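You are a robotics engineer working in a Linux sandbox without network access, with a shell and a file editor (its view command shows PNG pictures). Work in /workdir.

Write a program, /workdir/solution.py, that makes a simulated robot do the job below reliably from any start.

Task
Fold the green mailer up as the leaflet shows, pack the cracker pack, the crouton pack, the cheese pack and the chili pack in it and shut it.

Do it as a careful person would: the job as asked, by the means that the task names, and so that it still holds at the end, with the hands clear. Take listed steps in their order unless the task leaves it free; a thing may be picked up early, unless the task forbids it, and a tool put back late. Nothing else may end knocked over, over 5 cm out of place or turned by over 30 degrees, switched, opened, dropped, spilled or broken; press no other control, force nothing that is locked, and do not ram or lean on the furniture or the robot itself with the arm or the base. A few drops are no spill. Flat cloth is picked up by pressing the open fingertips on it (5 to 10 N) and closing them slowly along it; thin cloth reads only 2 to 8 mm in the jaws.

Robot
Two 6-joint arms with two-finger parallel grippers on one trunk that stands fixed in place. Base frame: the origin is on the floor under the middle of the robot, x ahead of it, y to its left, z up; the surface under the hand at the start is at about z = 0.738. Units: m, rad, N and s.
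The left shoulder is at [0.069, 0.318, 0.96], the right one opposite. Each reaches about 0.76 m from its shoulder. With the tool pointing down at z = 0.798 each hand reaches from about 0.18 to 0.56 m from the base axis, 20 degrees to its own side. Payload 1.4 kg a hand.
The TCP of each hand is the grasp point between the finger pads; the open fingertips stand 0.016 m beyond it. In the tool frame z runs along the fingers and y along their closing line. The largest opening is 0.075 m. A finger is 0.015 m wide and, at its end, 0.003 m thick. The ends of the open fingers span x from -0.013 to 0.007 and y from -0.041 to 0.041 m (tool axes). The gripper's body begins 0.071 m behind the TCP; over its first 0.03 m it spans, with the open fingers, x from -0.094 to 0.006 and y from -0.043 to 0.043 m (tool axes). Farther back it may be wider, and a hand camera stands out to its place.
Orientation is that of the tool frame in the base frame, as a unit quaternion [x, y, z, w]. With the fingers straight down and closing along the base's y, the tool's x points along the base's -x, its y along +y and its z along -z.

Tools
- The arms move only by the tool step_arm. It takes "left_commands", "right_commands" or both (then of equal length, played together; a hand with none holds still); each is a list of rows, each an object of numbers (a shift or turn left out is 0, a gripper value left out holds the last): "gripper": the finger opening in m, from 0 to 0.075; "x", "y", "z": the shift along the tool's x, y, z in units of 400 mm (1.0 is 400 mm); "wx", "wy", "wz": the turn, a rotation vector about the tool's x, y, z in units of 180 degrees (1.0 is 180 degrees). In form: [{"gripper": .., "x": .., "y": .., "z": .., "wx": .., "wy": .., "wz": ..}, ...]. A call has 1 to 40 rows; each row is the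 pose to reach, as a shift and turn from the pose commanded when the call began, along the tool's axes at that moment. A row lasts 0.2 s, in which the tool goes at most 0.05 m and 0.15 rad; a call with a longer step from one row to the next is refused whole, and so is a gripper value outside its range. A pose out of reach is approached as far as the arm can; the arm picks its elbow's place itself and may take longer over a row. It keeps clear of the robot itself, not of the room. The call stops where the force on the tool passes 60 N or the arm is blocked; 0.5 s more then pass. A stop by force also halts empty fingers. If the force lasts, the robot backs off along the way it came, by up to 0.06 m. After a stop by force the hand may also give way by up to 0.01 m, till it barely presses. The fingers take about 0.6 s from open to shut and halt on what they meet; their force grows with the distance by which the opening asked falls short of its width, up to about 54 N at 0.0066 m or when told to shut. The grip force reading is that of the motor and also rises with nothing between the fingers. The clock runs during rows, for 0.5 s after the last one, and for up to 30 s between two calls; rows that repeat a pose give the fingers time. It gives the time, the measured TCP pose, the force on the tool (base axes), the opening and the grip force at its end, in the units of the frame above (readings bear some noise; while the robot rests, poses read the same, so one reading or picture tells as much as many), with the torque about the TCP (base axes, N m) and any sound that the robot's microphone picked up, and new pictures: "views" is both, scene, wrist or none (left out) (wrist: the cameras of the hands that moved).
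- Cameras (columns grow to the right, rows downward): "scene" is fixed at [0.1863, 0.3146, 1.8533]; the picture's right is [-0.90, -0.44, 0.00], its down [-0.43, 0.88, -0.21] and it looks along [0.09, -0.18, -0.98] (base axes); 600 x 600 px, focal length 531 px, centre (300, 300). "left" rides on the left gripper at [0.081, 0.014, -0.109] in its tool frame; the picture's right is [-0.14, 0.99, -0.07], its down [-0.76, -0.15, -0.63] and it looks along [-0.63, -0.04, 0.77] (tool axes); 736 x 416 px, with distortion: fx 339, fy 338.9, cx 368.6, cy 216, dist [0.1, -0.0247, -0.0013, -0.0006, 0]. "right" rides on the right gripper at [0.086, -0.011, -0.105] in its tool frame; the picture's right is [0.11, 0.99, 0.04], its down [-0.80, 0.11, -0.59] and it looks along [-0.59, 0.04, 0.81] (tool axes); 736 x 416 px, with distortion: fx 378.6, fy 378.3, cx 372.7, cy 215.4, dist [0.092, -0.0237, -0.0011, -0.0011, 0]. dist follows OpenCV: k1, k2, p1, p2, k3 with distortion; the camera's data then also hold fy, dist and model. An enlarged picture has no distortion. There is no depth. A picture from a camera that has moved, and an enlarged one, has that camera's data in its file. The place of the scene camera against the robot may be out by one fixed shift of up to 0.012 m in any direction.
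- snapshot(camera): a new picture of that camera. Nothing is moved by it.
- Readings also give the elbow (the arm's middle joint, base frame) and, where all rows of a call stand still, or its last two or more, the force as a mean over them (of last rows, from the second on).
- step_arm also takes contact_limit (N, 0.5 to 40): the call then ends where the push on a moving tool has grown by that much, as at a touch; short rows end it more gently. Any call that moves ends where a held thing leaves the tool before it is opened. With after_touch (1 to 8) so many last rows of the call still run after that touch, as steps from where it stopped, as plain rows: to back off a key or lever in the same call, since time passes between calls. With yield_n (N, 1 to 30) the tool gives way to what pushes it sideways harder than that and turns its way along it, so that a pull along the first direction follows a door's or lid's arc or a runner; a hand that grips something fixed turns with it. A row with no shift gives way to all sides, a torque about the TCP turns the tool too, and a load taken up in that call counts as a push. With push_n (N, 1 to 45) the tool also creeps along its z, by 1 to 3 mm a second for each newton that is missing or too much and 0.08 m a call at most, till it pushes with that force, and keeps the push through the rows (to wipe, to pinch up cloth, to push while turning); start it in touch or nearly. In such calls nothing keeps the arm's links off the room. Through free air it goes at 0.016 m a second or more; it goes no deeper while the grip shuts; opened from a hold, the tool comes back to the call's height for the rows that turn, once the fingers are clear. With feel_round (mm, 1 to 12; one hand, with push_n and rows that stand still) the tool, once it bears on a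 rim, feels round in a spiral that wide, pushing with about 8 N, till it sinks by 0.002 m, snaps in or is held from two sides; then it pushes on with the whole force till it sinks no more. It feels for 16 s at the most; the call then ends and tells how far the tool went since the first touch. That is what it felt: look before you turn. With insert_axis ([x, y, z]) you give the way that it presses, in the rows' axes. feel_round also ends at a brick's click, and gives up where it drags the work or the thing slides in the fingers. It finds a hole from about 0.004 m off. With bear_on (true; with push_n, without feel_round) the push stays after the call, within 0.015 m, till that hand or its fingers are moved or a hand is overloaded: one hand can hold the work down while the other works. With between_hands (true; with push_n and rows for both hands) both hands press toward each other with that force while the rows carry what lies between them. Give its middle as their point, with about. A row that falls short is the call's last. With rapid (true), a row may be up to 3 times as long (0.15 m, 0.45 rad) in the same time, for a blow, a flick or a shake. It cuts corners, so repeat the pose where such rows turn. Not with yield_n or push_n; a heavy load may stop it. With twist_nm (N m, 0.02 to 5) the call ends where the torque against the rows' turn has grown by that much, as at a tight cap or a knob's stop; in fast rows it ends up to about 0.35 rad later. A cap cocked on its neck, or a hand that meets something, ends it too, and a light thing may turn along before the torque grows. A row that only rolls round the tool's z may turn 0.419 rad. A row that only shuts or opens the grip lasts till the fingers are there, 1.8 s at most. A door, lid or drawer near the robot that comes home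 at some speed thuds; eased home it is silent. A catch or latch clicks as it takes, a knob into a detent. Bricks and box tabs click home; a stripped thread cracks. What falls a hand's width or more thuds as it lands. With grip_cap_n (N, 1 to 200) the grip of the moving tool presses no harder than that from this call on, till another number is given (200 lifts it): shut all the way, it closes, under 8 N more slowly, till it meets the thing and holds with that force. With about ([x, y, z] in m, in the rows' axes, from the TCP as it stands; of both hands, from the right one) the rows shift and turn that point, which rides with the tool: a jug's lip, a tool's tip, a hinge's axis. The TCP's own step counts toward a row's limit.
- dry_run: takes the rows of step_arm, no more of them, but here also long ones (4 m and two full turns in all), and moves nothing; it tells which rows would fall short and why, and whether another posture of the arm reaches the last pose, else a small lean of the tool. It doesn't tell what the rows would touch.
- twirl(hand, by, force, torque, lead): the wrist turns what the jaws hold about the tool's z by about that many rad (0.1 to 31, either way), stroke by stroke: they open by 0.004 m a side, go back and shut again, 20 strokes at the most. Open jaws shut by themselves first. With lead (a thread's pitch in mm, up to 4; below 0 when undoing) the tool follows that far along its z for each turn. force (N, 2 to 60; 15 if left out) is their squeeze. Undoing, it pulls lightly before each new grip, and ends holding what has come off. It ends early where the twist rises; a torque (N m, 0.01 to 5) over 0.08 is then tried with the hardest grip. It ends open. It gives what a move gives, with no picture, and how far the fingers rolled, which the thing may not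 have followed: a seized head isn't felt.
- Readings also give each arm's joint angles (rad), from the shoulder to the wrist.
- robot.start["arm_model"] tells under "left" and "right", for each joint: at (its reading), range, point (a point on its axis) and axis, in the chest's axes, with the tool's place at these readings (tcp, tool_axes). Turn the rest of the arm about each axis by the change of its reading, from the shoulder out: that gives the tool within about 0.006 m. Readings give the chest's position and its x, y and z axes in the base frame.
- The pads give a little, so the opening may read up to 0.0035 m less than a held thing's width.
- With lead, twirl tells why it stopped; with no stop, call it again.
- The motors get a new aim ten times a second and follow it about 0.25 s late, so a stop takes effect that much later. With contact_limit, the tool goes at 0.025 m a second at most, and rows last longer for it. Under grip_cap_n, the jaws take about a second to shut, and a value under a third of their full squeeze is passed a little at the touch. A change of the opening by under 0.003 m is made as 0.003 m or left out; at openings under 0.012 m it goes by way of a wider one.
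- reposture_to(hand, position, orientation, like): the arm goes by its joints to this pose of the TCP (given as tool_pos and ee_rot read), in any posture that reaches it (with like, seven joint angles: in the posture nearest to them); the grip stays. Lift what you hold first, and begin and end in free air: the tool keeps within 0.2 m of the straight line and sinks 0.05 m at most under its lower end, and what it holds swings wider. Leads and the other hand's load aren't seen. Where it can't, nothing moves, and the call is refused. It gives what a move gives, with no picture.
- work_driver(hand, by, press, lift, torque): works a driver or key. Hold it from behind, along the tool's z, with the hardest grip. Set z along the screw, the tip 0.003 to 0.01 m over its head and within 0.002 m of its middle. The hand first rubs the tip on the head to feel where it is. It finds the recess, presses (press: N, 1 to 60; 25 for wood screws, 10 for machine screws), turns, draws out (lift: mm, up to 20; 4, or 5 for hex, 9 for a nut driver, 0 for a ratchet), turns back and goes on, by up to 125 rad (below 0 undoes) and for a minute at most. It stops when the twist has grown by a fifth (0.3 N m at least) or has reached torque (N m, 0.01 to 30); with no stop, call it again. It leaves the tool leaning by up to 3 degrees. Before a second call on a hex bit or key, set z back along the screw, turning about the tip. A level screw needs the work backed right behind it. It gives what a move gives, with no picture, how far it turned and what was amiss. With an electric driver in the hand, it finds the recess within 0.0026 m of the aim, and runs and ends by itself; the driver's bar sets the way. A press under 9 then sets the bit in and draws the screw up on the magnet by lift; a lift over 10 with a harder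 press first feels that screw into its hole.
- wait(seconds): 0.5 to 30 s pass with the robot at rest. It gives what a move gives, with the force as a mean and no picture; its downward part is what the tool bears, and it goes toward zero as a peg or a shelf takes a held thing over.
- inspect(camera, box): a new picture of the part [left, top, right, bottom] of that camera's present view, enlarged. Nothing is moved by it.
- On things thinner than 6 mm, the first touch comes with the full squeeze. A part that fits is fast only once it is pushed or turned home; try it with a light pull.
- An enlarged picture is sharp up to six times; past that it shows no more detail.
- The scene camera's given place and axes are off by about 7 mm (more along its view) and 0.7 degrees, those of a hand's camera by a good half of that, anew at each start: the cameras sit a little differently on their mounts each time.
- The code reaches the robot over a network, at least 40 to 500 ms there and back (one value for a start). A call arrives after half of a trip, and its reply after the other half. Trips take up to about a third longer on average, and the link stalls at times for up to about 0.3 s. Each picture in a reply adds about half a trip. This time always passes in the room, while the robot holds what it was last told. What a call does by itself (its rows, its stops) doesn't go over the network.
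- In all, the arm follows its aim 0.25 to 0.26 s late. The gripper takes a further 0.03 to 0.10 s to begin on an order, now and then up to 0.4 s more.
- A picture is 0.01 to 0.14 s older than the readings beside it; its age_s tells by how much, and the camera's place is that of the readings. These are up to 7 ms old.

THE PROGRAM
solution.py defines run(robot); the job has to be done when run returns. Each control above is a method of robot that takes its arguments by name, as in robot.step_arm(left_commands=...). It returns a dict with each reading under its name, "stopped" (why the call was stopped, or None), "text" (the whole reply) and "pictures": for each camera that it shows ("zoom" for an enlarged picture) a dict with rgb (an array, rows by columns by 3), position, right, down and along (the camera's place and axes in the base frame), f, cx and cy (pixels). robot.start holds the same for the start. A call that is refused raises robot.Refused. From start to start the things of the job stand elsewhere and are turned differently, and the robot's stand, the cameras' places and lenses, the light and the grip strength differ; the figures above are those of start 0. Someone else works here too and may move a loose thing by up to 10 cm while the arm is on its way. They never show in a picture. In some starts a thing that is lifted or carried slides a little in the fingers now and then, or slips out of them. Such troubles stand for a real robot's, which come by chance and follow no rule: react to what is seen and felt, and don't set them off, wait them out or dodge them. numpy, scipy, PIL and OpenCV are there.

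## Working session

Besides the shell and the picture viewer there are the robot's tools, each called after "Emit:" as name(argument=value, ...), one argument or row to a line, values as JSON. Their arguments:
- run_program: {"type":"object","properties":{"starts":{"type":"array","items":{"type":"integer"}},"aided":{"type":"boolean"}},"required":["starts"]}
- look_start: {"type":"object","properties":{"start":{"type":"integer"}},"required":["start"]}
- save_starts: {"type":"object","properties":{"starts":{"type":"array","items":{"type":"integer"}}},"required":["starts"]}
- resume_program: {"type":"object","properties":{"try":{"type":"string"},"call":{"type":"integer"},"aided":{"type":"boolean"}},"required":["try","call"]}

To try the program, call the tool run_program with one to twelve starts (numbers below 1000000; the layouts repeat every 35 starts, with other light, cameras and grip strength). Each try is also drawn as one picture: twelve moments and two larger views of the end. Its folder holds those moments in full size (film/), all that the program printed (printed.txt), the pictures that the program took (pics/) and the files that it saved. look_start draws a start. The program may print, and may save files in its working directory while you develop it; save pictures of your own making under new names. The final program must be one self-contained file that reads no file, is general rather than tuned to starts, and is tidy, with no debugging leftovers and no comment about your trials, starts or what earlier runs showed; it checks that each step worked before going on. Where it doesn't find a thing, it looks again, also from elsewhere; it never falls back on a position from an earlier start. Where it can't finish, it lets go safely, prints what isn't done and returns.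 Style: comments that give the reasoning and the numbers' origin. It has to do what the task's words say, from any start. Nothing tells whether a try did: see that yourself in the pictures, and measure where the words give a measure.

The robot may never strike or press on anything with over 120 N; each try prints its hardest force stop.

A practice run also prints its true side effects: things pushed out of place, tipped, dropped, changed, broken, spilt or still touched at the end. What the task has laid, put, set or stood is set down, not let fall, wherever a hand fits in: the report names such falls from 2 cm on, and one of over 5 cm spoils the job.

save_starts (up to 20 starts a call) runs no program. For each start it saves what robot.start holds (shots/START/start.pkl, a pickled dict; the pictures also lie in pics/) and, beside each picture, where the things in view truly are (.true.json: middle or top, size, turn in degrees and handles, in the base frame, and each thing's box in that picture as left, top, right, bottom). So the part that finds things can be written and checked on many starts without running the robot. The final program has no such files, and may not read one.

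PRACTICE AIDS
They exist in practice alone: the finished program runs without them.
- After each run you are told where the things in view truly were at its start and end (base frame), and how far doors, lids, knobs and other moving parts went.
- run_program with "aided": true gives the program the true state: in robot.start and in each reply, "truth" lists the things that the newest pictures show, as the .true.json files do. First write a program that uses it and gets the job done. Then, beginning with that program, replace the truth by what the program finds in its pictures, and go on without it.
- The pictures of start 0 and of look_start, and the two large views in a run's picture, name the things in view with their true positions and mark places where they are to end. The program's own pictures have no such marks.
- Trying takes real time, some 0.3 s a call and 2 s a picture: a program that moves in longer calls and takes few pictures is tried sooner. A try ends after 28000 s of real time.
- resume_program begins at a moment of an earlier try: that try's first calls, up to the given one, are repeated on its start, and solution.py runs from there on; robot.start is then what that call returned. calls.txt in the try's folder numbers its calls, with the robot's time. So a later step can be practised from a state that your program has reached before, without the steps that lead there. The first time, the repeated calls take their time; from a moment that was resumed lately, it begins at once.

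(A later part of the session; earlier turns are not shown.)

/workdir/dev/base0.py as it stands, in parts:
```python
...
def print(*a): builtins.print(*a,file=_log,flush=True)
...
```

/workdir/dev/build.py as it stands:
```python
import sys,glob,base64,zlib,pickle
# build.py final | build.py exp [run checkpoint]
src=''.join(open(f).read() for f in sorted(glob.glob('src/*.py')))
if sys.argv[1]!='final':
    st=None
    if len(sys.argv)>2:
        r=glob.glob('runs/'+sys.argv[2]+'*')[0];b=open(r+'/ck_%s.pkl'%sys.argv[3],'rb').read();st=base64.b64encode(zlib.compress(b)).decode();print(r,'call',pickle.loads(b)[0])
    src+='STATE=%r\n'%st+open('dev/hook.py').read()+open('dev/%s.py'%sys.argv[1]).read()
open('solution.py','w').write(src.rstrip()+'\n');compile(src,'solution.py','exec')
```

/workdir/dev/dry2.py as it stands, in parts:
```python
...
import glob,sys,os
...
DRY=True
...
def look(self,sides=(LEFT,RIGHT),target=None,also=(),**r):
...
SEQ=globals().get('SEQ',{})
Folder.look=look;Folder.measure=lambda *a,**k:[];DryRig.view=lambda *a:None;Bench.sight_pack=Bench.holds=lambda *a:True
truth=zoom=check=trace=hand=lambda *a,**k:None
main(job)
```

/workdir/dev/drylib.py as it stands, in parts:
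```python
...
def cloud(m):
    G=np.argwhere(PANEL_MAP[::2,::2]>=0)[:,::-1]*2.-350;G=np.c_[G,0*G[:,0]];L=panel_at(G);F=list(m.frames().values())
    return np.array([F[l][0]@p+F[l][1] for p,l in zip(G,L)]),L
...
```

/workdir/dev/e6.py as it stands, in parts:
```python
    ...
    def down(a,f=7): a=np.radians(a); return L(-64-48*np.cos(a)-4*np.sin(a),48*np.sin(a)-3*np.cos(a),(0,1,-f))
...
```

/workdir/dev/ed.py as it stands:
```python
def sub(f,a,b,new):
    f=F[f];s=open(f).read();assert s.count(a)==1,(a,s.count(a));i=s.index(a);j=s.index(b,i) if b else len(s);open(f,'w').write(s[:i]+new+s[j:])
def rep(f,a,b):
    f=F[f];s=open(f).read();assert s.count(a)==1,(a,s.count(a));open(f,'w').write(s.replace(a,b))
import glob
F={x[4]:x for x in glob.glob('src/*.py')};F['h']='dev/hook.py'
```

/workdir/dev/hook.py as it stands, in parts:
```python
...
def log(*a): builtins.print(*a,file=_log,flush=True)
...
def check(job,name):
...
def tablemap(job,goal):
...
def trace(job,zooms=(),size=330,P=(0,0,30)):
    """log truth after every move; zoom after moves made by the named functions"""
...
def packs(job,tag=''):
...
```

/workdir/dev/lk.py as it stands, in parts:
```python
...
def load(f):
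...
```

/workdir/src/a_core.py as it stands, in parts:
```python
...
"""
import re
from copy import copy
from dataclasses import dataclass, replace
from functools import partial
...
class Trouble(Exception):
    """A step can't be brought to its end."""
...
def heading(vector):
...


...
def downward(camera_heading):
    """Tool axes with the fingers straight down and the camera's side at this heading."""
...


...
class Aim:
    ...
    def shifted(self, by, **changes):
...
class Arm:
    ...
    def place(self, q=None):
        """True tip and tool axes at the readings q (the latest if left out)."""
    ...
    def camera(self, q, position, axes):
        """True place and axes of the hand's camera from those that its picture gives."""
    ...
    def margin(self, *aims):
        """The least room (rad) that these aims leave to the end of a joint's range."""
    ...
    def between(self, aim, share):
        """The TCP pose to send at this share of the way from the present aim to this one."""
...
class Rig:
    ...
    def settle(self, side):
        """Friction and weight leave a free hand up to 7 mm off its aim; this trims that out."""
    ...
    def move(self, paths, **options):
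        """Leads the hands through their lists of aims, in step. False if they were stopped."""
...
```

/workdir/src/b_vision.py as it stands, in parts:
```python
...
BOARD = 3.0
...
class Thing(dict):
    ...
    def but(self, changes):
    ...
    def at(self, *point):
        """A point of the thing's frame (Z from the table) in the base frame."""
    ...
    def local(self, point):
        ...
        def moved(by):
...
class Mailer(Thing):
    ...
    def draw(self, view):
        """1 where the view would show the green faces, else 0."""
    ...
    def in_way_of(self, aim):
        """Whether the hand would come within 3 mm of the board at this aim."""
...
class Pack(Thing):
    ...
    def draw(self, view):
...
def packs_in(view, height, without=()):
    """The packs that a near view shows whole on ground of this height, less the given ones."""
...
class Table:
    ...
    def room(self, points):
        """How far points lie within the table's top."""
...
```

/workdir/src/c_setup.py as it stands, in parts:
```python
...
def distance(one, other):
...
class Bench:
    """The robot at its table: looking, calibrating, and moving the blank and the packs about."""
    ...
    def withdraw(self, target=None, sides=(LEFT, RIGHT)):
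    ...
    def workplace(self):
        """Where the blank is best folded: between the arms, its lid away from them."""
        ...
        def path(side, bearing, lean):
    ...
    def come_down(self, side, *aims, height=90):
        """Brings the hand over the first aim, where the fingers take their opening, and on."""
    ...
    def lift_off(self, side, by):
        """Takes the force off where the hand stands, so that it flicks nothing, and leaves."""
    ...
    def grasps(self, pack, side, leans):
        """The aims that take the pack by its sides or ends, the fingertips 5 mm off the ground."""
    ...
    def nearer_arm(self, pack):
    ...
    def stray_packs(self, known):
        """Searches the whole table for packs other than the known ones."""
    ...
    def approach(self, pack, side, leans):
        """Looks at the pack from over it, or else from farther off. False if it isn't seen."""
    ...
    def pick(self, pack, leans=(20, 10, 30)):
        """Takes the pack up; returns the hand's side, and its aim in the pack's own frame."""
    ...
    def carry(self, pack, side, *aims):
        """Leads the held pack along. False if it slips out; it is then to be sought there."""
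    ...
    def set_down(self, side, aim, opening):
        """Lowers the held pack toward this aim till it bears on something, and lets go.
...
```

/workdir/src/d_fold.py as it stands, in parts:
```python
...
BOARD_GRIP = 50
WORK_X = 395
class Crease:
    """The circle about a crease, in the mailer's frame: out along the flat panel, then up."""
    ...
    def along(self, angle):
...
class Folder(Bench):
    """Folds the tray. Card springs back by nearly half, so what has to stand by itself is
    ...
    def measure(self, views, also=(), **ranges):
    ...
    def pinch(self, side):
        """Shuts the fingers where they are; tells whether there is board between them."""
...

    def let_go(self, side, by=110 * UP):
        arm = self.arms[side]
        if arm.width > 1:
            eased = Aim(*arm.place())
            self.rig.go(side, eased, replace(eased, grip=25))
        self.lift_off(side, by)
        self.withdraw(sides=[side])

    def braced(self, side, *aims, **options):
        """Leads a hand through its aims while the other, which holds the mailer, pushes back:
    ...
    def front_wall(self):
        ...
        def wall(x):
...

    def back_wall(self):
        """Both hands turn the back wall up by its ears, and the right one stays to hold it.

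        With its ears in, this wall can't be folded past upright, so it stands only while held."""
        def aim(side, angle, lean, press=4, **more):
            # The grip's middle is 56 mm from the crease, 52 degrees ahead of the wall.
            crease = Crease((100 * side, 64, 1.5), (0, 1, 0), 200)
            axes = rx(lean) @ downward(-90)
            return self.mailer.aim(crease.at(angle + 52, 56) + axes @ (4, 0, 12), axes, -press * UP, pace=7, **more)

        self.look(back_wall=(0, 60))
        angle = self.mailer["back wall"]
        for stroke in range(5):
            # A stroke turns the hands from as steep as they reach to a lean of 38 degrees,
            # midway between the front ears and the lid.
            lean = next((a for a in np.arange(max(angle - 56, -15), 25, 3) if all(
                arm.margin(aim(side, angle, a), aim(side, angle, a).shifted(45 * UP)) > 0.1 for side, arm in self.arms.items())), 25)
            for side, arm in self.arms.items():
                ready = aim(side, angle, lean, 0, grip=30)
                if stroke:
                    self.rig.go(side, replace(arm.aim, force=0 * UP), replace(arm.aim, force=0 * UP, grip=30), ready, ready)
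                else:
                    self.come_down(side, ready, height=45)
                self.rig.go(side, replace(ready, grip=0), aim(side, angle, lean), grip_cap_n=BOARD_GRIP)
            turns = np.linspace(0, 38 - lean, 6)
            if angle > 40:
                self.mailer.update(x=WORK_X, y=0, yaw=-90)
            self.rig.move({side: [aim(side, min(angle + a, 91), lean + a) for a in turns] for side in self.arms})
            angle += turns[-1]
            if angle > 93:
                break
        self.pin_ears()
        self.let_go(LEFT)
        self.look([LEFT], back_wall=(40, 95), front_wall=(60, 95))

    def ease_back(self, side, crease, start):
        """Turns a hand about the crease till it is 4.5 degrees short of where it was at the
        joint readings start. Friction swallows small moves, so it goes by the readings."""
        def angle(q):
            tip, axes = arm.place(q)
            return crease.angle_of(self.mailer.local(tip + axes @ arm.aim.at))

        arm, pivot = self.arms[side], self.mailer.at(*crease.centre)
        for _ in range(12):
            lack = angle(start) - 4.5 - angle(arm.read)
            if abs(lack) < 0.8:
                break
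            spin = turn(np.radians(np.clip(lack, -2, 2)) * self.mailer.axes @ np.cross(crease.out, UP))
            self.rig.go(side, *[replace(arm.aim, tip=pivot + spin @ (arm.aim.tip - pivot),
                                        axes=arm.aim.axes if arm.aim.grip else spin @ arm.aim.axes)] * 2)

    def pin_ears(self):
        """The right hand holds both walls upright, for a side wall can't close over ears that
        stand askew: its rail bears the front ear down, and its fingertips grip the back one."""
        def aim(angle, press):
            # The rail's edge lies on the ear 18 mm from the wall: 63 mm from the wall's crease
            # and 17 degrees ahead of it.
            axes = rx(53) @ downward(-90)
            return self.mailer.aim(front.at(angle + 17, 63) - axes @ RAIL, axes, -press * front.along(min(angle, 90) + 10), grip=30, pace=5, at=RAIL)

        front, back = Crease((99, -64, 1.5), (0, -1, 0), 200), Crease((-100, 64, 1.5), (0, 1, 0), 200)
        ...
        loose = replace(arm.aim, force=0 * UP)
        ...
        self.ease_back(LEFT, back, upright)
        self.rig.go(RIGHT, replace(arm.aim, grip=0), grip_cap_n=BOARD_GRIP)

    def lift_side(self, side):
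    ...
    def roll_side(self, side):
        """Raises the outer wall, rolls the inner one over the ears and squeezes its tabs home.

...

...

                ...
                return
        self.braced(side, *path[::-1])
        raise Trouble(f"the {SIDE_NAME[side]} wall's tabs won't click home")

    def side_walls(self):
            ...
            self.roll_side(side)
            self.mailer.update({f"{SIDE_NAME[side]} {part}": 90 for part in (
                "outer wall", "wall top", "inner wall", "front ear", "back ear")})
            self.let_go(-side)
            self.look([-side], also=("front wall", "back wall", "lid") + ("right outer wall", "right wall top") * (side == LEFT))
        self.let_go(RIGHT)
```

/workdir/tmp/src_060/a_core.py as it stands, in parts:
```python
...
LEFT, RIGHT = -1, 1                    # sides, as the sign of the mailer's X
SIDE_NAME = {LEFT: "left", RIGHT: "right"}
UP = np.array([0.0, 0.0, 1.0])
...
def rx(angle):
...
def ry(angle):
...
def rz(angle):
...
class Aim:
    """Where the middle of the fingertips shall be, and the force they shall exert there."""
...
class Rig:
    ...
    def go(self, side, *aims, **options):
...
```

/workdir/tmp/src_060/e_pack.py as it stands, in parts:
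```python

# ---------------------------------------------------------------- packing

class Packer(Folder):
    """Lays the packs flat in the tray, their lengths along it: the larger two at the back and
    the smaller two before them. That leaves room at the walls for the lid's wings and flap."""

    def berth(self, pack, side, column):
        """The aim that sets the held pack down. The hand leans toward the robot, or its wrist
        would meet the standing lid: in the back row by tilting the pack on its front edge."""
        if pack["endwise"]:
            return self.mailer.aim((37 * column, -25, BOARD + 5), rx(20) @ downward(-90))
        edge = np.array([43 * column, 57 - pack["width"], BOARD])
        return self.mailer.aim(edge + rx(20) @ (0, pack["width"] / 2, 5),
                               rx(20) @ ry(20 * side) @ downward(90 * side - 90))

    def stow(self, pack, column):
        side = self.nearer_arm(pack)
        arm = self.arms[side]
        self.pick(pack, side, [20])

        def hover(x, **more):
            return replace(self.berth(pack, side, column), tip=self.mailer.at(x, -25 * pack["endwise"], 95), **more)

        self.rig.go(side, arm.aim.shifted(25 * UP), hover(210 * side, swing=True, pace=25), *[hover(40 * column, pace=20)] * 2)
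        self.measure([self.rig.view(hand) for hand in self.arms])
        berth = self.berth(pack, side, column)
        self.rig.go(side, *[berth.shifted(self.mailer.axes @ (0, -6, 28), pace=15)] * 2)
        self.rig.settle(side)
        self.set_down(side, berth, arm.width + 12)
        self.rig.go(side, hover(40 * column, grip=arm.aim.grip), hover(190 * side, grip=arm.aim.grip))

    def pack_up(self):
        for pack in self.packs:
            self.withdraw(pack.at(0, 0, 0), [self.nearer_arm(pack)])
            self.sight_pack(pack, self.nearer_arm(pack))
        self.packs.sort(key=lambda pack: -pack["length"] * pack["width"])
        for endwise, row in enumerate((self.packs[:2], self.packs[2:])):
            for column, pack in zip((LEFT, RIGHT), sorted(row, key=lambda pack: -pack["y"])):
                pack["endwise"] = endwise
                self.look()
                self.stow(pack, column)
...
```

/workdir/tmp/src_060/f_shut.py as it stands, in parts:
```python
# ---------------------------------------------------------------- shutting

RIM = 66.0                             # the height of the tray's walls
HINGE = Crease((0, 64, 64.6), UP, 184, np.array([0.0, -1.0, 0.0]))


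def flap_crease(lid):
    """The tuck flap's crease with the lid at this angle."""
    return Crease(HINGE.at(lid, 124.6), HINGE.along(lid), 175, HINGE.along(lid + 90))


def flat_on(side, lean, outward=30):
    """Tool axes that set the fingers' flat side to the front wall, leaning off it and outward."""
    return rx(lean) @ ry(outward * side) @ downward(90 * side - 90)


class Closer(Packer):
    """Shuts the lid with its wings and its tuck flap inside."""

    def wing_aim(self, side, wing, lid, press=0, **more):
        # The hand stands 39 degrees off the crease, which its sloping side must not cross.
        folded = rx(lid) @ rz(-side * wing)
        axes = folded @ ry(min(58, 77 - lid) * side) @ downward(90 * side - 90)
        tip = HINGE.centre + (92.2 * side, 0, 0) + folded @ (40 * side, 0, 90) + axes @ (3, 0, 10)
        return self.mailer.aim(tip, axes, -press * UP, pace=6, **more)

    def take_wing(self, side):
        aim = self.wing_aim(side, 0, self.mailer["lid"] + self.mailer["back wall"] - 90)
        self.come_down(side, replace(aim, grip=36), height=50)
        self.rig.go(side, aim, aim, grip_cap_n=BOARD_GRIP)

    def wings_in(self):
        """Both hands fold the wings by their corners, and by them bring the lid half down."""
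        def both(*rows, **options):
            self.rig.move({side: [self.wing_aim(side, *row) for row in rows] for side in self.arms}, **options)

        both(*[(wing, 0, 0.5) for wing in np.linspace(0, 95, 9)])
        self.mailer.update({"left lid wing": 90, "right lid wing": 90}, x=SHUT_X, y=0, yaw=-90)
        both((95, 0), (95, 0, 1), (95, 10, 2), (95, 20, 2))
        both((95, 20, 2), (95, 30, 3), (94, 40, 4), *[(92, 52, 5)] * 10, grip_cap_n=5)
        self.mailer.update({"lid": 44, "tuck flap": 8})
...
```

```bash
cd /workdir && grep -H real runs/0{18,30,32,35,53,54}*/log.txt; python3 - <<'E'
exec(open('dev/ed.py').read())
sub('d','    def back_wall(self):','    def ease_back','''    def back_wall(self):
        """Both hands turn the back wall up by its ears, and the right one stays to hold it: with
        its ears in, this wall can't be folded past upright. False if an ear escaped them."""
        def aim(side, angle, lean, press=4, **more):
            # The grip's middle is 56 mm from the crease, 52 degrees ahead of the wall.
            crease = Crease((100 * side, 64, 1.5), (0, 1, 0), 200)
            axes = rx(lean) @ downward(-90)
            tip = crease.at(angle + 52, 56) + axes @ (4, 0, 12)
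            return self.mailer.aim(tip, axes, -press * UP, pace=7, **more)

        def reachable(angle, lean):
            return all(arm.margin(aim(side, angle, lean), aim(side, angle, lean).shifted(45 * UP)) > 0.1
                       for side, arm in self.arms.items())

        angle = self.mailer["back wall"]
        for stroke in range(8):
            # A stroke turns the hands from as steep as they reach to a lean of 38 degrees,
            # midway between the front ears and the lid.
            lean = next((a for a in np.arange(max(angle - 56, -15), 25, 3) if reachable(angle, a)), 25)
            for side, arm in self.arms.items():
                ready = aim(side, angle, lean, 0, grip=30)
                if stroke:
                    loose = replace(arm.aim, force=0 * UP)
                    self.rig.go(side, loose, replace(loose, grip=30), ready, ready)
                else:
                    self.come_down(side, ready, height=45)
                if not self.pinch(side):
                    return False
                self.rig.go(side, aim(side, angle, lean))
            turns = np.linspace(0, 38 - lean, 6)
            if angle > 40:      # once the lid is off the table, they draw the mailer straight
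                self.mailer.update(x=WORK_X, y=0, yaw=-90)
            self.rig.move({side: [aim(side, min(angle + a, 91), lean + a) for a in turns]
                           for side in self.arms})
            angle += turns[-1]
            self.mailer["back wall"] = min(angle, 90)
            if angle > 93:
                break
        pinned = self.pin_ears()
        self.let_go(LEFT)
        self.look([LEFT], back_wall=(40, 95), front_wall=(60, 95))
        return pinned and self.mailer["back wall"] > 78

''')
rep('d','''        self.rig.go(RIGHT, replace(arm.aim, grip=0), grip_cap_n=BOARD_GRIP)
''','''        return self.pinch(RIGHT)
''')
sub('d','''                return
        self.braced(side, *path[::-1])''',None,'''                self.mailer.update({f"{SIDE_NAME[side]} {part}": 90 for part in (
                    "outer wall", "wall top", "inner wall", "front ear", "back ear")})
                return True
        self.braced(side, *path[::-1])
        self.lift_off(side, 90 * UP)
        return False

    def loose_walls(self, *sides):
        return tuple(f"{SIDE_NAME[side]} {part}" for side in sides
                     for part in ("outer wall", "wall top", "inner wall"))

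    def left_wall(self):
        """Sets the back wall up and locks it with the left wall, on which the left hand stays."""
        for _ in range(3):
            self.look(also=self.loose_walls(LEFT, RIGHT) + ("front wall",), back_wall=(0, 75))
            if self.back_wall() and self.roll_side(LEFT):
                self.mailer.update({"front wall": 90, "back wall": 90})
                self.let_go(RIGHT)
                return
            for side in self.arms:
                self.let_go(side)
        raise Trouble("the left wall's tabs won't click home")

    def right_wall(self):
        for _ in range(3):
            self.look([RIGHT], also=self.loose_walls(RIGHT) + ("lid",))
            if self.roll_side(RIGHT):
                for side in self.arms:
                    self.let_go(side)
                self.look(also=("lid",))
                return
        raise Trouble("the right wall's tabs won't click home")

    def fold_tray(self):
        self.front_wall()
        for step in (self.front_ear, self.back_ear, self.lift_side):
            step(LEFT)
            step(RIGHT)
        self.left_wall()
        self.right_wall()


''')
rep('d','''        arm = self.arms[side]
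        if arm.width > 1:
            eased = Aim(*arm.place())
            self.rig.go(side, eased, replace(eased, grip=25))
        self.lift_off(side, by)
''','''        arm = self.arms[side]
        if 0.8 < arm.width < 20:
            eased = Aim(*arm.place())
            self.rig.go(side, eased, replace(eased, grip=25))
        if arm.aim.tip[2] < self.mailer["z"] + 150:
            self.lift_off(side, 110 * UP)
''')
rep('d','def let_go(self, side, by=110 * UP):','def let_go(self, side):')
open('src/e_pack.py','w').write('''# ---------------------------------------------------------------- packing

class Packer(Folder):
    """Lays the packs flat in the tray, their lengths along it: the larger two at the back and
    the smaller two before them. That leaves room at the walls for the lid's wings and flap."""

    def take_stock(self):
        """Looks at each pack from near, which tells its size and that it is one."""
        for _ in range(3):
            for pack in [pack for pack in self.packs if not pack["sure"]]:
                side = self.nearer_arm(pack)
                pack["sure"] = self.approach(pack, side, (20, 10, 30))
                self.withdraw(sides=[side])
            self.packs = [pack for pack in self.packs if pack["sure"]]
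            if len(self.packs) == 4:
                return
            self.packs += self.stray_packs(self.packs)
        raise Trouble("there aren't four packs to be seen")

    def berth(self, pack, side, column, held_off):
        """The aim that sets the pack down, which is held this far off its middle.

        The hand leans toward the robot, or its wrist would meet the standing lid: in the back
        row by tilting the pack on its front edge. Neighbours are 8 mm apart."""
        if pack["endwise"]:
            return self.mailer.aim((37 * column, held_off - 21, BOARD + 5), rx(20) @ downward(-90))
        x = (pack["length"] / 2 + 4) * column - held_off * side
        tip = (x, 57 - pack["width"], BOARD) + rx(20) @ (0, pack["width"] / 2, 5)
        return self.mailer.aim(tip, rx(20) @ ry(20 * side) @ downward(90 * side - 90))

    def held_off(self, side):
        """How far the middle of the pack, held level, lies from the fingertips toward the camera."""
        tip, axes = self.arms[side].place()
        for seen in packs_in(self.rig.view(side), tip[2] - 5):
            off = seen.at(0, 0, 5) - tip
            if np.linalg.norm(off) < 25:
                return off @ rz(heading(axes[:, 0]))[:, 0]
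        return 0.0

    def stow(self, pack, column):
        """Carries the pack to its berth; False if it slipped out on the way."""
        def hover(x, **more):
            tip = self.mailer.at(x, -25 * pack["endwise"], 88)
            return replace(self.berth(pack, side, column, 0), tip=tip, pace=25, **more)

        side, hold = self.pick(pack, [20])
        arm = self.arms[side]
        level = self.mailer.axes @ rx(0 if pack["endwise"] else -20) @ self.mailer.axes.T
        beside = replace(hover(210 * side), axes=level @ hover(0).axes)
        rise = 80 if distance(pack, self.mailer) < 200 else 25
        if not self.carry(pack, side, arm.aim.shifted(rise * UP), replace(beside, swing=True), beside):
            return False
        off = self.held_off(side)
        if not self.carry(pack, side, *[hover(40 * column)] * 2):
            return False
        self.measure([self.rig.view(hand) for hand in self.arms])
        berth = self.berth(pack, side, column, off)
        if not self.carry(pack, side, hover(40 * column),
                          *[berth.shifted(self.mailer.axes @ (0, -6, 28), pace=15)] * 2):
            return False
        self.rig.settle(side)
        self.set_down(side, berth, arm.width + 12)
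        self.rig.go(side, hover(40 * column, grip=arm.aim.grip), hover(190 * side, grip=arm.aim.grip))
        pack["x"], pack["y"], _ = berth.tip + off * berth.axes[:, 0]
        pack.update(yaw=self.mailer["yaw"], stowed=True)
        return True

    def covers_floor(self, pack, views):
        """Whether some view shows mostly other than green board where the pack is to lie."""
        shapes = [pack.draw(view) * view.free for view in views]
        return any(np.sum(shape * (1 - view.mask)) > 0.55 * shape.sum() > 100
                   for shape, view in zip(shapes, views))

    def pack_up(self):
        self.take_stock()
        self.packs.sort(key=lambda pack: -pack["length"] * pack["width"])
        for endwise, row in enumerate((self.packs[:2], self.packs[2:])):
            for column, pack in zip((LEFT, RIGHT), sorted(row, key=lambda pack: -pack["y"])):
                pack["endwise"] = endwise
                for _ in range(6):
                    pack["stowed"] = False
                    if not self.stow(pack, column):
                        for side in self.arms:
                            self.let_go(side)
                    views = self.look(also=("lid",))
                    if pack["stowed"] and self.covers_floor(pack, views):
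                        break
                else:
                    raise Trouble("a pack won't stay in the fingers")


''')
open('src/f_shut.py','w').write('''# ---------------------------------------------------------------- shutting

RIM = 66.0                             # the height of the tray's walls
HINGE = Crease((0, 64, 64.6), UP, 184, np.array([0.0, -1.0, 0.0]))      # of the lid
SHUT_X = 460       # any nearer, the hands that turn the lid would bring their cameras to the chest


def flap_edge(lid, flap):
    """The middle of the tuck flap's free edge at these angles."""
    return HINGE.at(lid, 124.6) + 58 * HINGE.along(lid + flap)


def flat_on(lean):
    """Axes of the left hand that turn its fingers' flat side to the tray, leaning off it."""
    return rx(lean) @ ry(-35) @ downward(180)


class Closer(Packer):
    """Shuts the lid with its wings and its tuck flap inside. The right hand holds the mailer,
    and the left one works near it, or the mailer would swivel."""

    def wing_aim(self, side, wing, lid, press=0, **more):
        """The aim that grips a wing by its corner. The hand stands 38 degrees off the crease, which
        its sloping side must not cross, and leans 77 at most, or its camera meets the table."""
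        folded = rx(lid) @ rz(-side * wing)
        axes = folded @ ry(min(38, 77 - lid) * side) @ downward(90 * side - 90)
        tip = HINGE.centre + (92.2 * side, 0, 0) + folded @ (40 * side, 0, 90) + axes @ (3, 0, 10)
        return self.mailer.aim(tip, axes, -press * UP, pace=6, **more)

    def take_wing(self, side):
        name = SIDE_NAME[side] + " lid wing"
        for _ in range(3):
            self.come_down(side, self.wing_aim(side, self.mailer[name], self.mailer["lid"], grip=36), height=50)
            if self.pinch(side):
                return
            self.lift_off(side, 60 * UP)
            self.look([side], also=("lid", name))
        raise Trouble(f"the {name} won't be gripped")

    def leave_wing(self, side):
        eased = Aim(*self.arms[side].place(), pace=8)
        self.rig.go(side, eased, replace(eased, grip=12))
        self.rig.go(side, *[eased.shifted(self.mailer.axes @ by, grip=12) for by in (
            (0, -32, 10), (50 * side, -32, 15), (110 * side, -20, 70))])
        self.withdraw(sides=[side])

    def lid_aim(self, lid, press, x=60):
        """The right fingertips bear on the lid. Pushing straight down they would slide off it,
        and square to it they would shove the mailer away; so they push in between."""
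        return self.mailer.aim(HINGE.at(lid, 98, 2) + (x, 0, 0), ry(40) @ downward(-90),
                               press * HINGE.along(150 + lid / 3), pace=5)

    def wings_in(self):
        """Both hands fold the wings and by them bring the lid half down, where they enter the
        tray. The lid would spring up again, so the right hand changes over to keep it down."""
        def both(*rows, **options):
            self.rig.move({side: [self.wing_aim(side, *row) for row in rows] for side in self.arms},
                          **options)

        for side in (RIGHT, LEFT):
            self.take_wing(side)
        both(*[(wing, 0, 0.5) for wing in np.linspace(0, 95, 9)])
        self.mailer.update({"left lid wing": 89, "right lid wing": 89}, x=SHUT_X, y=0, yaw=-90)
        both((95, 0), (95, 0, 1), (95, 10, 2), (95, 20, 2), (95, 30, 3))
        # For the last of the way the grip is light, so that the wings can turn in it.
        both((95, 30, 3), (94, 40, 4), *[(92, 52, 5)] * 10, grip_cap_n=5)
        self.leave_wing(RIGHT)
        self.look([RIGHT], lid=(0, 70))
        if self.mailer["lid"] < 36:
            raise Trouble("the lid's wings won't enter the tray")
        self.come_down(RIGHT, *[self.lid_aim(self.mailer["lid"], f) for f in (0, 3.5, 3.5)], height=75)
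        self.leave_wing(LEFT)

    def press_lid(self):
        """Presses the lid down all the way, the right hand being on it."""
        self.rig.go(RIGHT, *[self.lid_aim(a, 4) for a in np.linspace(self.mailer["lid"], 88, 4)],
                    *[self.lid_aim(90, 18)] * 3)

    def bend_flap(self):
        """Bends the flap of the shut lid down over the front wall, which breaks its crease."""
        def aim(angle, share=1.0):
            return self.mailer.aim(edge.at(angle, 32, 4), flat_on(10), share * edge.push(angle, 32, 80), pace=6)

        edge = Crease((35, -65.5, 64), UP, 175, HINGE.up)
        self.press_lid()
        self.come_down(LEFT, aim(75), *map(aim, np.linspace(90, 145, 5)), aim(145), height=60)
        self.rig.go(LEFT, aim(125, 0.3), aim(90, 0),
                    aim(75).shifted(self.mailer.axes @ (-80, -40, 70), pace=20))
        self.withdraw(sides=[LEFT])
        self.rig.go(RIGHT, self.lid_aim(88, 3), self.lid_aim(72, 1), self.lid_aim(55, 0))
        self.let_go(RIGHT)

    def shoehorn(self):
        """Folds the flap under by its edge, with the side of the left fingers, and sets these just
        inside the front wall, where they will guide it down."""
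        def aim(y, z, lean, push, lift=0.0):
            return self.mailer.aim((42, y, z), flat_on(lean), (0, push, lift), pace=5)

        rim = self.mailer.aim((99, 0, RIM), ry(40) @ downward(-90), pace=10)
        self.rig.go(RIGHT, rim.shifted(rim.axes @ (0, 0, -70), swing=True, pace=40))
        self.come_down(RIGHT, *[replace(rim, force=-f * UP) for f in (0, 3, 25)], height=12)
        _, y, z = flap_edge(self.mailer["lid"], self.mailer["tuck flap"]) - (0, 4, 12)
        self.come_down(LEFT, aim(y - 18, z, 0, 0), height=60)
        # The crease yields at 3.7 N square to the flap's edge; end on, it takes more at first.
        push = 3.7
        self.braced(LEFT, aim(y, z, 0, 2), aim(y + 8, z - 2, 0, 5.5, -1), aim(-78, 82, 10, 4.2))
        for _ in range(4):
            self.braced(LEFT, *[aim(-50, 78, 17, push, 0.7)] * 2)
            lag = -50 - self.mailer.local(self.arms[LEFT].place()[0])[1]
            if lag < 2.5:
                break
            push += min(0.25 * lag, 2)
        self.braced(LEFT, aim(-50, 60, 17, push, -0.5), *[aim(-51, 48, 17, push - 1, -1.5)] * 2,
                    *[aim(-55, 48, 22, 0, -1)] * 3)
        self.lift_off(RIGHT, self.mailer.axes @ (40, 0, 100))

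    def tuck_in(self):
        self.shoehorn()
        # At 72 degrees the flap is 20 mm down in the tray, and the fingers must make room.
        self.come_down(RIGHT, *[self.lid_aim(*row) for row in (
            (56, 0), (62, 4), (68, 6), (72, 7), (72, 7))], height=45)
        horn = self.arms[LEFT].aim
        self.rig.go(LEFT, horn.shifted(self.mailer.axes @ (0, -12, 40), force=2 * UP),
                    horn.shifted(self.mailer.axes @ (-70, -35, 90), pace=25))
        self.rig.go(RIGHT, self.lid_aim(82, 7), *[self.lid_aim(90, 9)] * 3)
        self.let_go(RIGHT)

    def shut(self):
        self.wings_in()
        self.bend_flap()
        pressed = False
        for _ in range(8):
            self.look(lid=(35, 95), tuck_flap=(-5, 110))
            lid, flap = self.mailer["lid"], self.mailer["tuck flap"]
            # The lid stays down this far only if the flap is in the tray and holds it.
            if lid > 87 and pressed:
                return
            pressed = lid > 80 or lid + flap > 170
            if pressed:
                self.come_down(RIGHT, *[self.lid_aim(a, f, 0) for a, f in (
                    (lid - 4, 0), (lid, 4), (90, 15), (90, 15))], height=50)
                self.let_go(RIGHT)
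            elif lid < 55 or flap < 8:
                self.come_down(RIGHT, self.lid_aim(lid, 0), height=75)
                self.bend_flap()
            else:
                self.tuck_in()
        raise Trouble("the lid won't stay shut")


# ---------------------------------------------------------------- the job

class Job(Closer):
    def steps(self):
        return [("finding the mailer and the packs", self.survey),
                ("laying the mailer out", self.lay_out),
                ("folding the mailer up", self.fold_tray),
                ("packing the four packs", self.pack_up),
                ("shutting the lid", self.shut)]

    def give_up(self):
        """Puts back what is held and takes the hands away, as far as they can still be moved."""
        for side in self.arms:
            with suppress(Trouble, self.rig.robot.Refused):
                if self.load and self.load[0] == side:
                    home = self.load[1]
                    self.rig.go(side, self.arms[side].aim.shifted(80 * UP), home.shifted(80 * UP, swing=True))
                    self.set_down(side, home, 75)
                self.let_go(side)


def run(robot):
    job = Job(robot)
    steps = job.steps()
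    for done, (_, step) in enumerate(steps):
        try:
            step()
        except (Trouble, robot.Refused) as trouble:
            job.give_up()
            print(f"Stopped, as {trouble}. Not done: {', '.join(what for what, _ in steps[done:])}.")
            return
    print("The mailer is folded, packed and shut.")
''')
rep('a','import re\n','import re\nfrom contextlib import suppress\n')
E
cat > dev/full.py <<'E'
def main(job):
    if not DRY: trace(job,globals().get('ZOOMS',()))
    S=[('survey',job.survey),('laid',job.lay_out),('fw',job.front_wall)]
    S+=[(n+'LR'[s>0],partial(f,s)) for n,f in(('fe',job.front_ear),('be',job.back_ear),('ls',job.lift_side)) for s in(LEFT,RIGHT)]
    S+=[('lw',job.left_wall),('tray',job.right_wall),('packed',job.pack_up),('shut',job.shut)]
    first=[n for n,_ in S].index(CK)+1 if CK else 0
    for n,f in S[first:]:
        t=time.time();f();check(job,n);log('REAL',n,round(time.time()-t))
        if n=='survey': tablemap(job,job.workplace())
        if n=='packed': packs(job)
        if n==globals().get('LAST'): break
SEQ={'lid':[46,66,90,90],'tuck flap':[30,90,90]}
E
python3 - <<'E'
s=open('/workdir/dev/build.py').read()
s=s.replace("src+='STATE=%r\\n'%st+","import os\n    src+='STATE=%r\\nCK=%r\\n%s\\n'%(st,sys.argv[3] if st else None,os.environ.get('X',''))+")
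open('/workdir/dev/build.py','w').write(s)
s=open('/workdir/dev/dry2.py').read()
s=s.replace("Bench.sight_pack=Bench.holds=","Packer.held_off=lambda *a:0;Packer.covers_floor=Folder.pinch=Bench.sight_pack=Bench.holds=").replace("truth=zoom=","packs=truth=zoom=")
open('/workdir/dev/dry2.py','w').write(s)
E
python3 dev/build.py full 053 tray && python3 dev/dry2.py 2>&1| cut -c1-130
```

```text
runs/018_start8/log.txt:real 224 cpu 25
runs/030_start8/log.txt:real 279 cpu 5
runs/032_start8/log.txt:real 224 cpu 4
runs/035_start8/log.txt:real 262 cpu 3
runs/053_start8/log.txt:real 158 cpu 3
runs/054_start8/log.txt:real 157 cpu 5
runs/053_start8 call 410
Traceback (most recent call last):
  File "/workdir/dev/dry2.py", line 16, in <module>
    main(job)
    ~~~~^^^^^
  File "<string>", line 1947, in main
  File "<string>", line 1609, in pack_up
  File "<string>", line 1546, in take_stock
  File "<string>", line 1040, in approach
  File "<string>", line 258, in go
  File "<string>", line 33, in move
  File "<string>", line 20, in cloud
AttributeError: 'list' object has no attribute 'values'
```

```bash
cd /workdir && sed -i 's/F=list(m.frames().values())/F=list(zip(*m.frames()))/' dev/drylib.py && python3 dev/dry2.py 2>&1| cut -c1-130
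```

```text
   set_down   l finger~left inner wall 7@0
   set_down   l finger~left inner wall 5@0
   set_down   l finger~left inner wall 4@0
   set_down   l finger~left inner wall 3@0; l rail~left wall top 12@0
   set_down   l finger~left inner wall 1@0; l rail~left wall top 8@0
   set_down   l finger~left wall top 0@0; l rail~left wall top 4@0
   set_down   l finger~left inner wall 1@0; l rail~left wall top 1@0
   set_down   l finger~left inner wall 0@0; l rail~left wall top 1@0
   set_down   l finger~left inner wall 1@0; l rail~left wall top 8@0
Traceback (most recent call last):
  File "/workdir/dev/dry2.py", line 16, in <module>
    main(job)
    ~~~~^^^^^
  File "<string>", line 1947, in main
  File "<string>", line 1616, in pack_up
  File "<string>", line 1580, in stow
  File "<string>", line 1097, in pick
Trouble: a pack won't be picked up
```

```bash
cd /workdir && cat > tmp/t3.py <<'E'
s=open('dev/dry2.py').read().replace('main(job)\n','');exec(s)
for p in job.packs:
    print({k:round(v) for k,v in p.items()},[len(job.grasps(p.but(dict(endwise=e)),job.nearer_arm(p),[20])) for e in(0,1)],[job.mailer.in_way_of(p.aim((0,0,5),rz(e)@ry(20)@downward(0),grip=75)) for e in(0,90,180,270)])
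print({k:round(v) for k,v in job.mailer.items()})
job.mailer.update({'lid':0,'back wall':90,'front wall':90})
job.shut()
E
python3 tmp/t3.py 2>&1| cut -c1-200
```

```text
{'x': 469, 'y': 562, 'z': 751, 'yaw': 53, 'length': 118, 'width': 65} [1, 1] [False, False, False, False]
{'x': 578, 'y': 530, 'z': 751, 'yaw': 180, 'length': 75, 'width': 70} [0, 0] [False, False, False, False]
{'x': 420, 'y': -405, 'z': 751, 'yaw': -16, 'length': 74, 'width': 44, 'moves': 1} [1, 2] [False, False, False, False]
{'x': 495, 'y': -330, 'z': 751, 'yaw': 176, 'length': 52, 'width': 37, 'moves': 1} [1, 2] [False, False, False, False]
{'x': 402, 'y': -3, 'z': 751, 'yaw': -90, 'front wall': 88, 'left front ear': 90, 'right front ear': 90, 'left back ear': 90, 'right back ear': 90, 'left outer wall': 90, 'left wall top': 90, 'right o
   both  ARMS 18@8 qc l finger~left lid wing 4@1; r finger~right lid wing 2@1; l finger~tuck flap 5@8; r finger~tuck flap 11@8
   both  ARMS 20@0 qc l finger~left lid wing 1@0; r finger~right lid wing 5@0
   both   l cam~table 7@2; l finger~left wall top 12@2
   come_down   r finger~lid 7@0
   leave_wing   l finger~left lid wing 1@0; l rail~tuck flap 10@0; l cam~table 7@0; l finger~tuck flap 1@1
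   leave_wing   l finger~tuck flap 4@0; l cam~table 9@0
   press_lid   r finger~lid 0@1; r finger~right lid wing 0@3; r rail~tuck flap 1@3
   come_down   l rail~tuck flap 1@0
   come_down  ARMS 28@5 qa l rail~tuck flap 0@0; l wrist~tuck flap 10@5
   bend_flap   l rail~tuck flap 1@0
   bend_flap   r finger~lid 0@1; r rail~tuck flap 1@0; r finger~right lid wing 0@0
   lift_off   r finger~lid 0@1; r finger~tuck flap 8@1
   come_down   r tip~right lid wing 1@0
   shoehorn   l finger~tuck flap 0@2; l cam~tuck flap 6@2
   shoehorn   l finger~tuck flap 0@0; l cam~tuck flap 1@0
   shoehorn   l finger~tuck flap 0@0; l cam~tuck flap 0@1; l finger~lid 0@0; l rail~tuck flap 0@1
   come_down  ARMS 23@3 qa r finger~lid 1@3
   tuck_in  ARMS 23@0 qa l finger~tuck flap 0@0; l rail~tuck flap 0@0; l cam~tuck flap 1@0
   tuck_in   r finger~lid 0@1; r finger~right lid wing 0@1
   lift_off   r finger~right lid wing 0@0; r finger~lid 0@1
```

```bash
cd /workdir && python3 dev/build.py full
```

```text
(no output)
```

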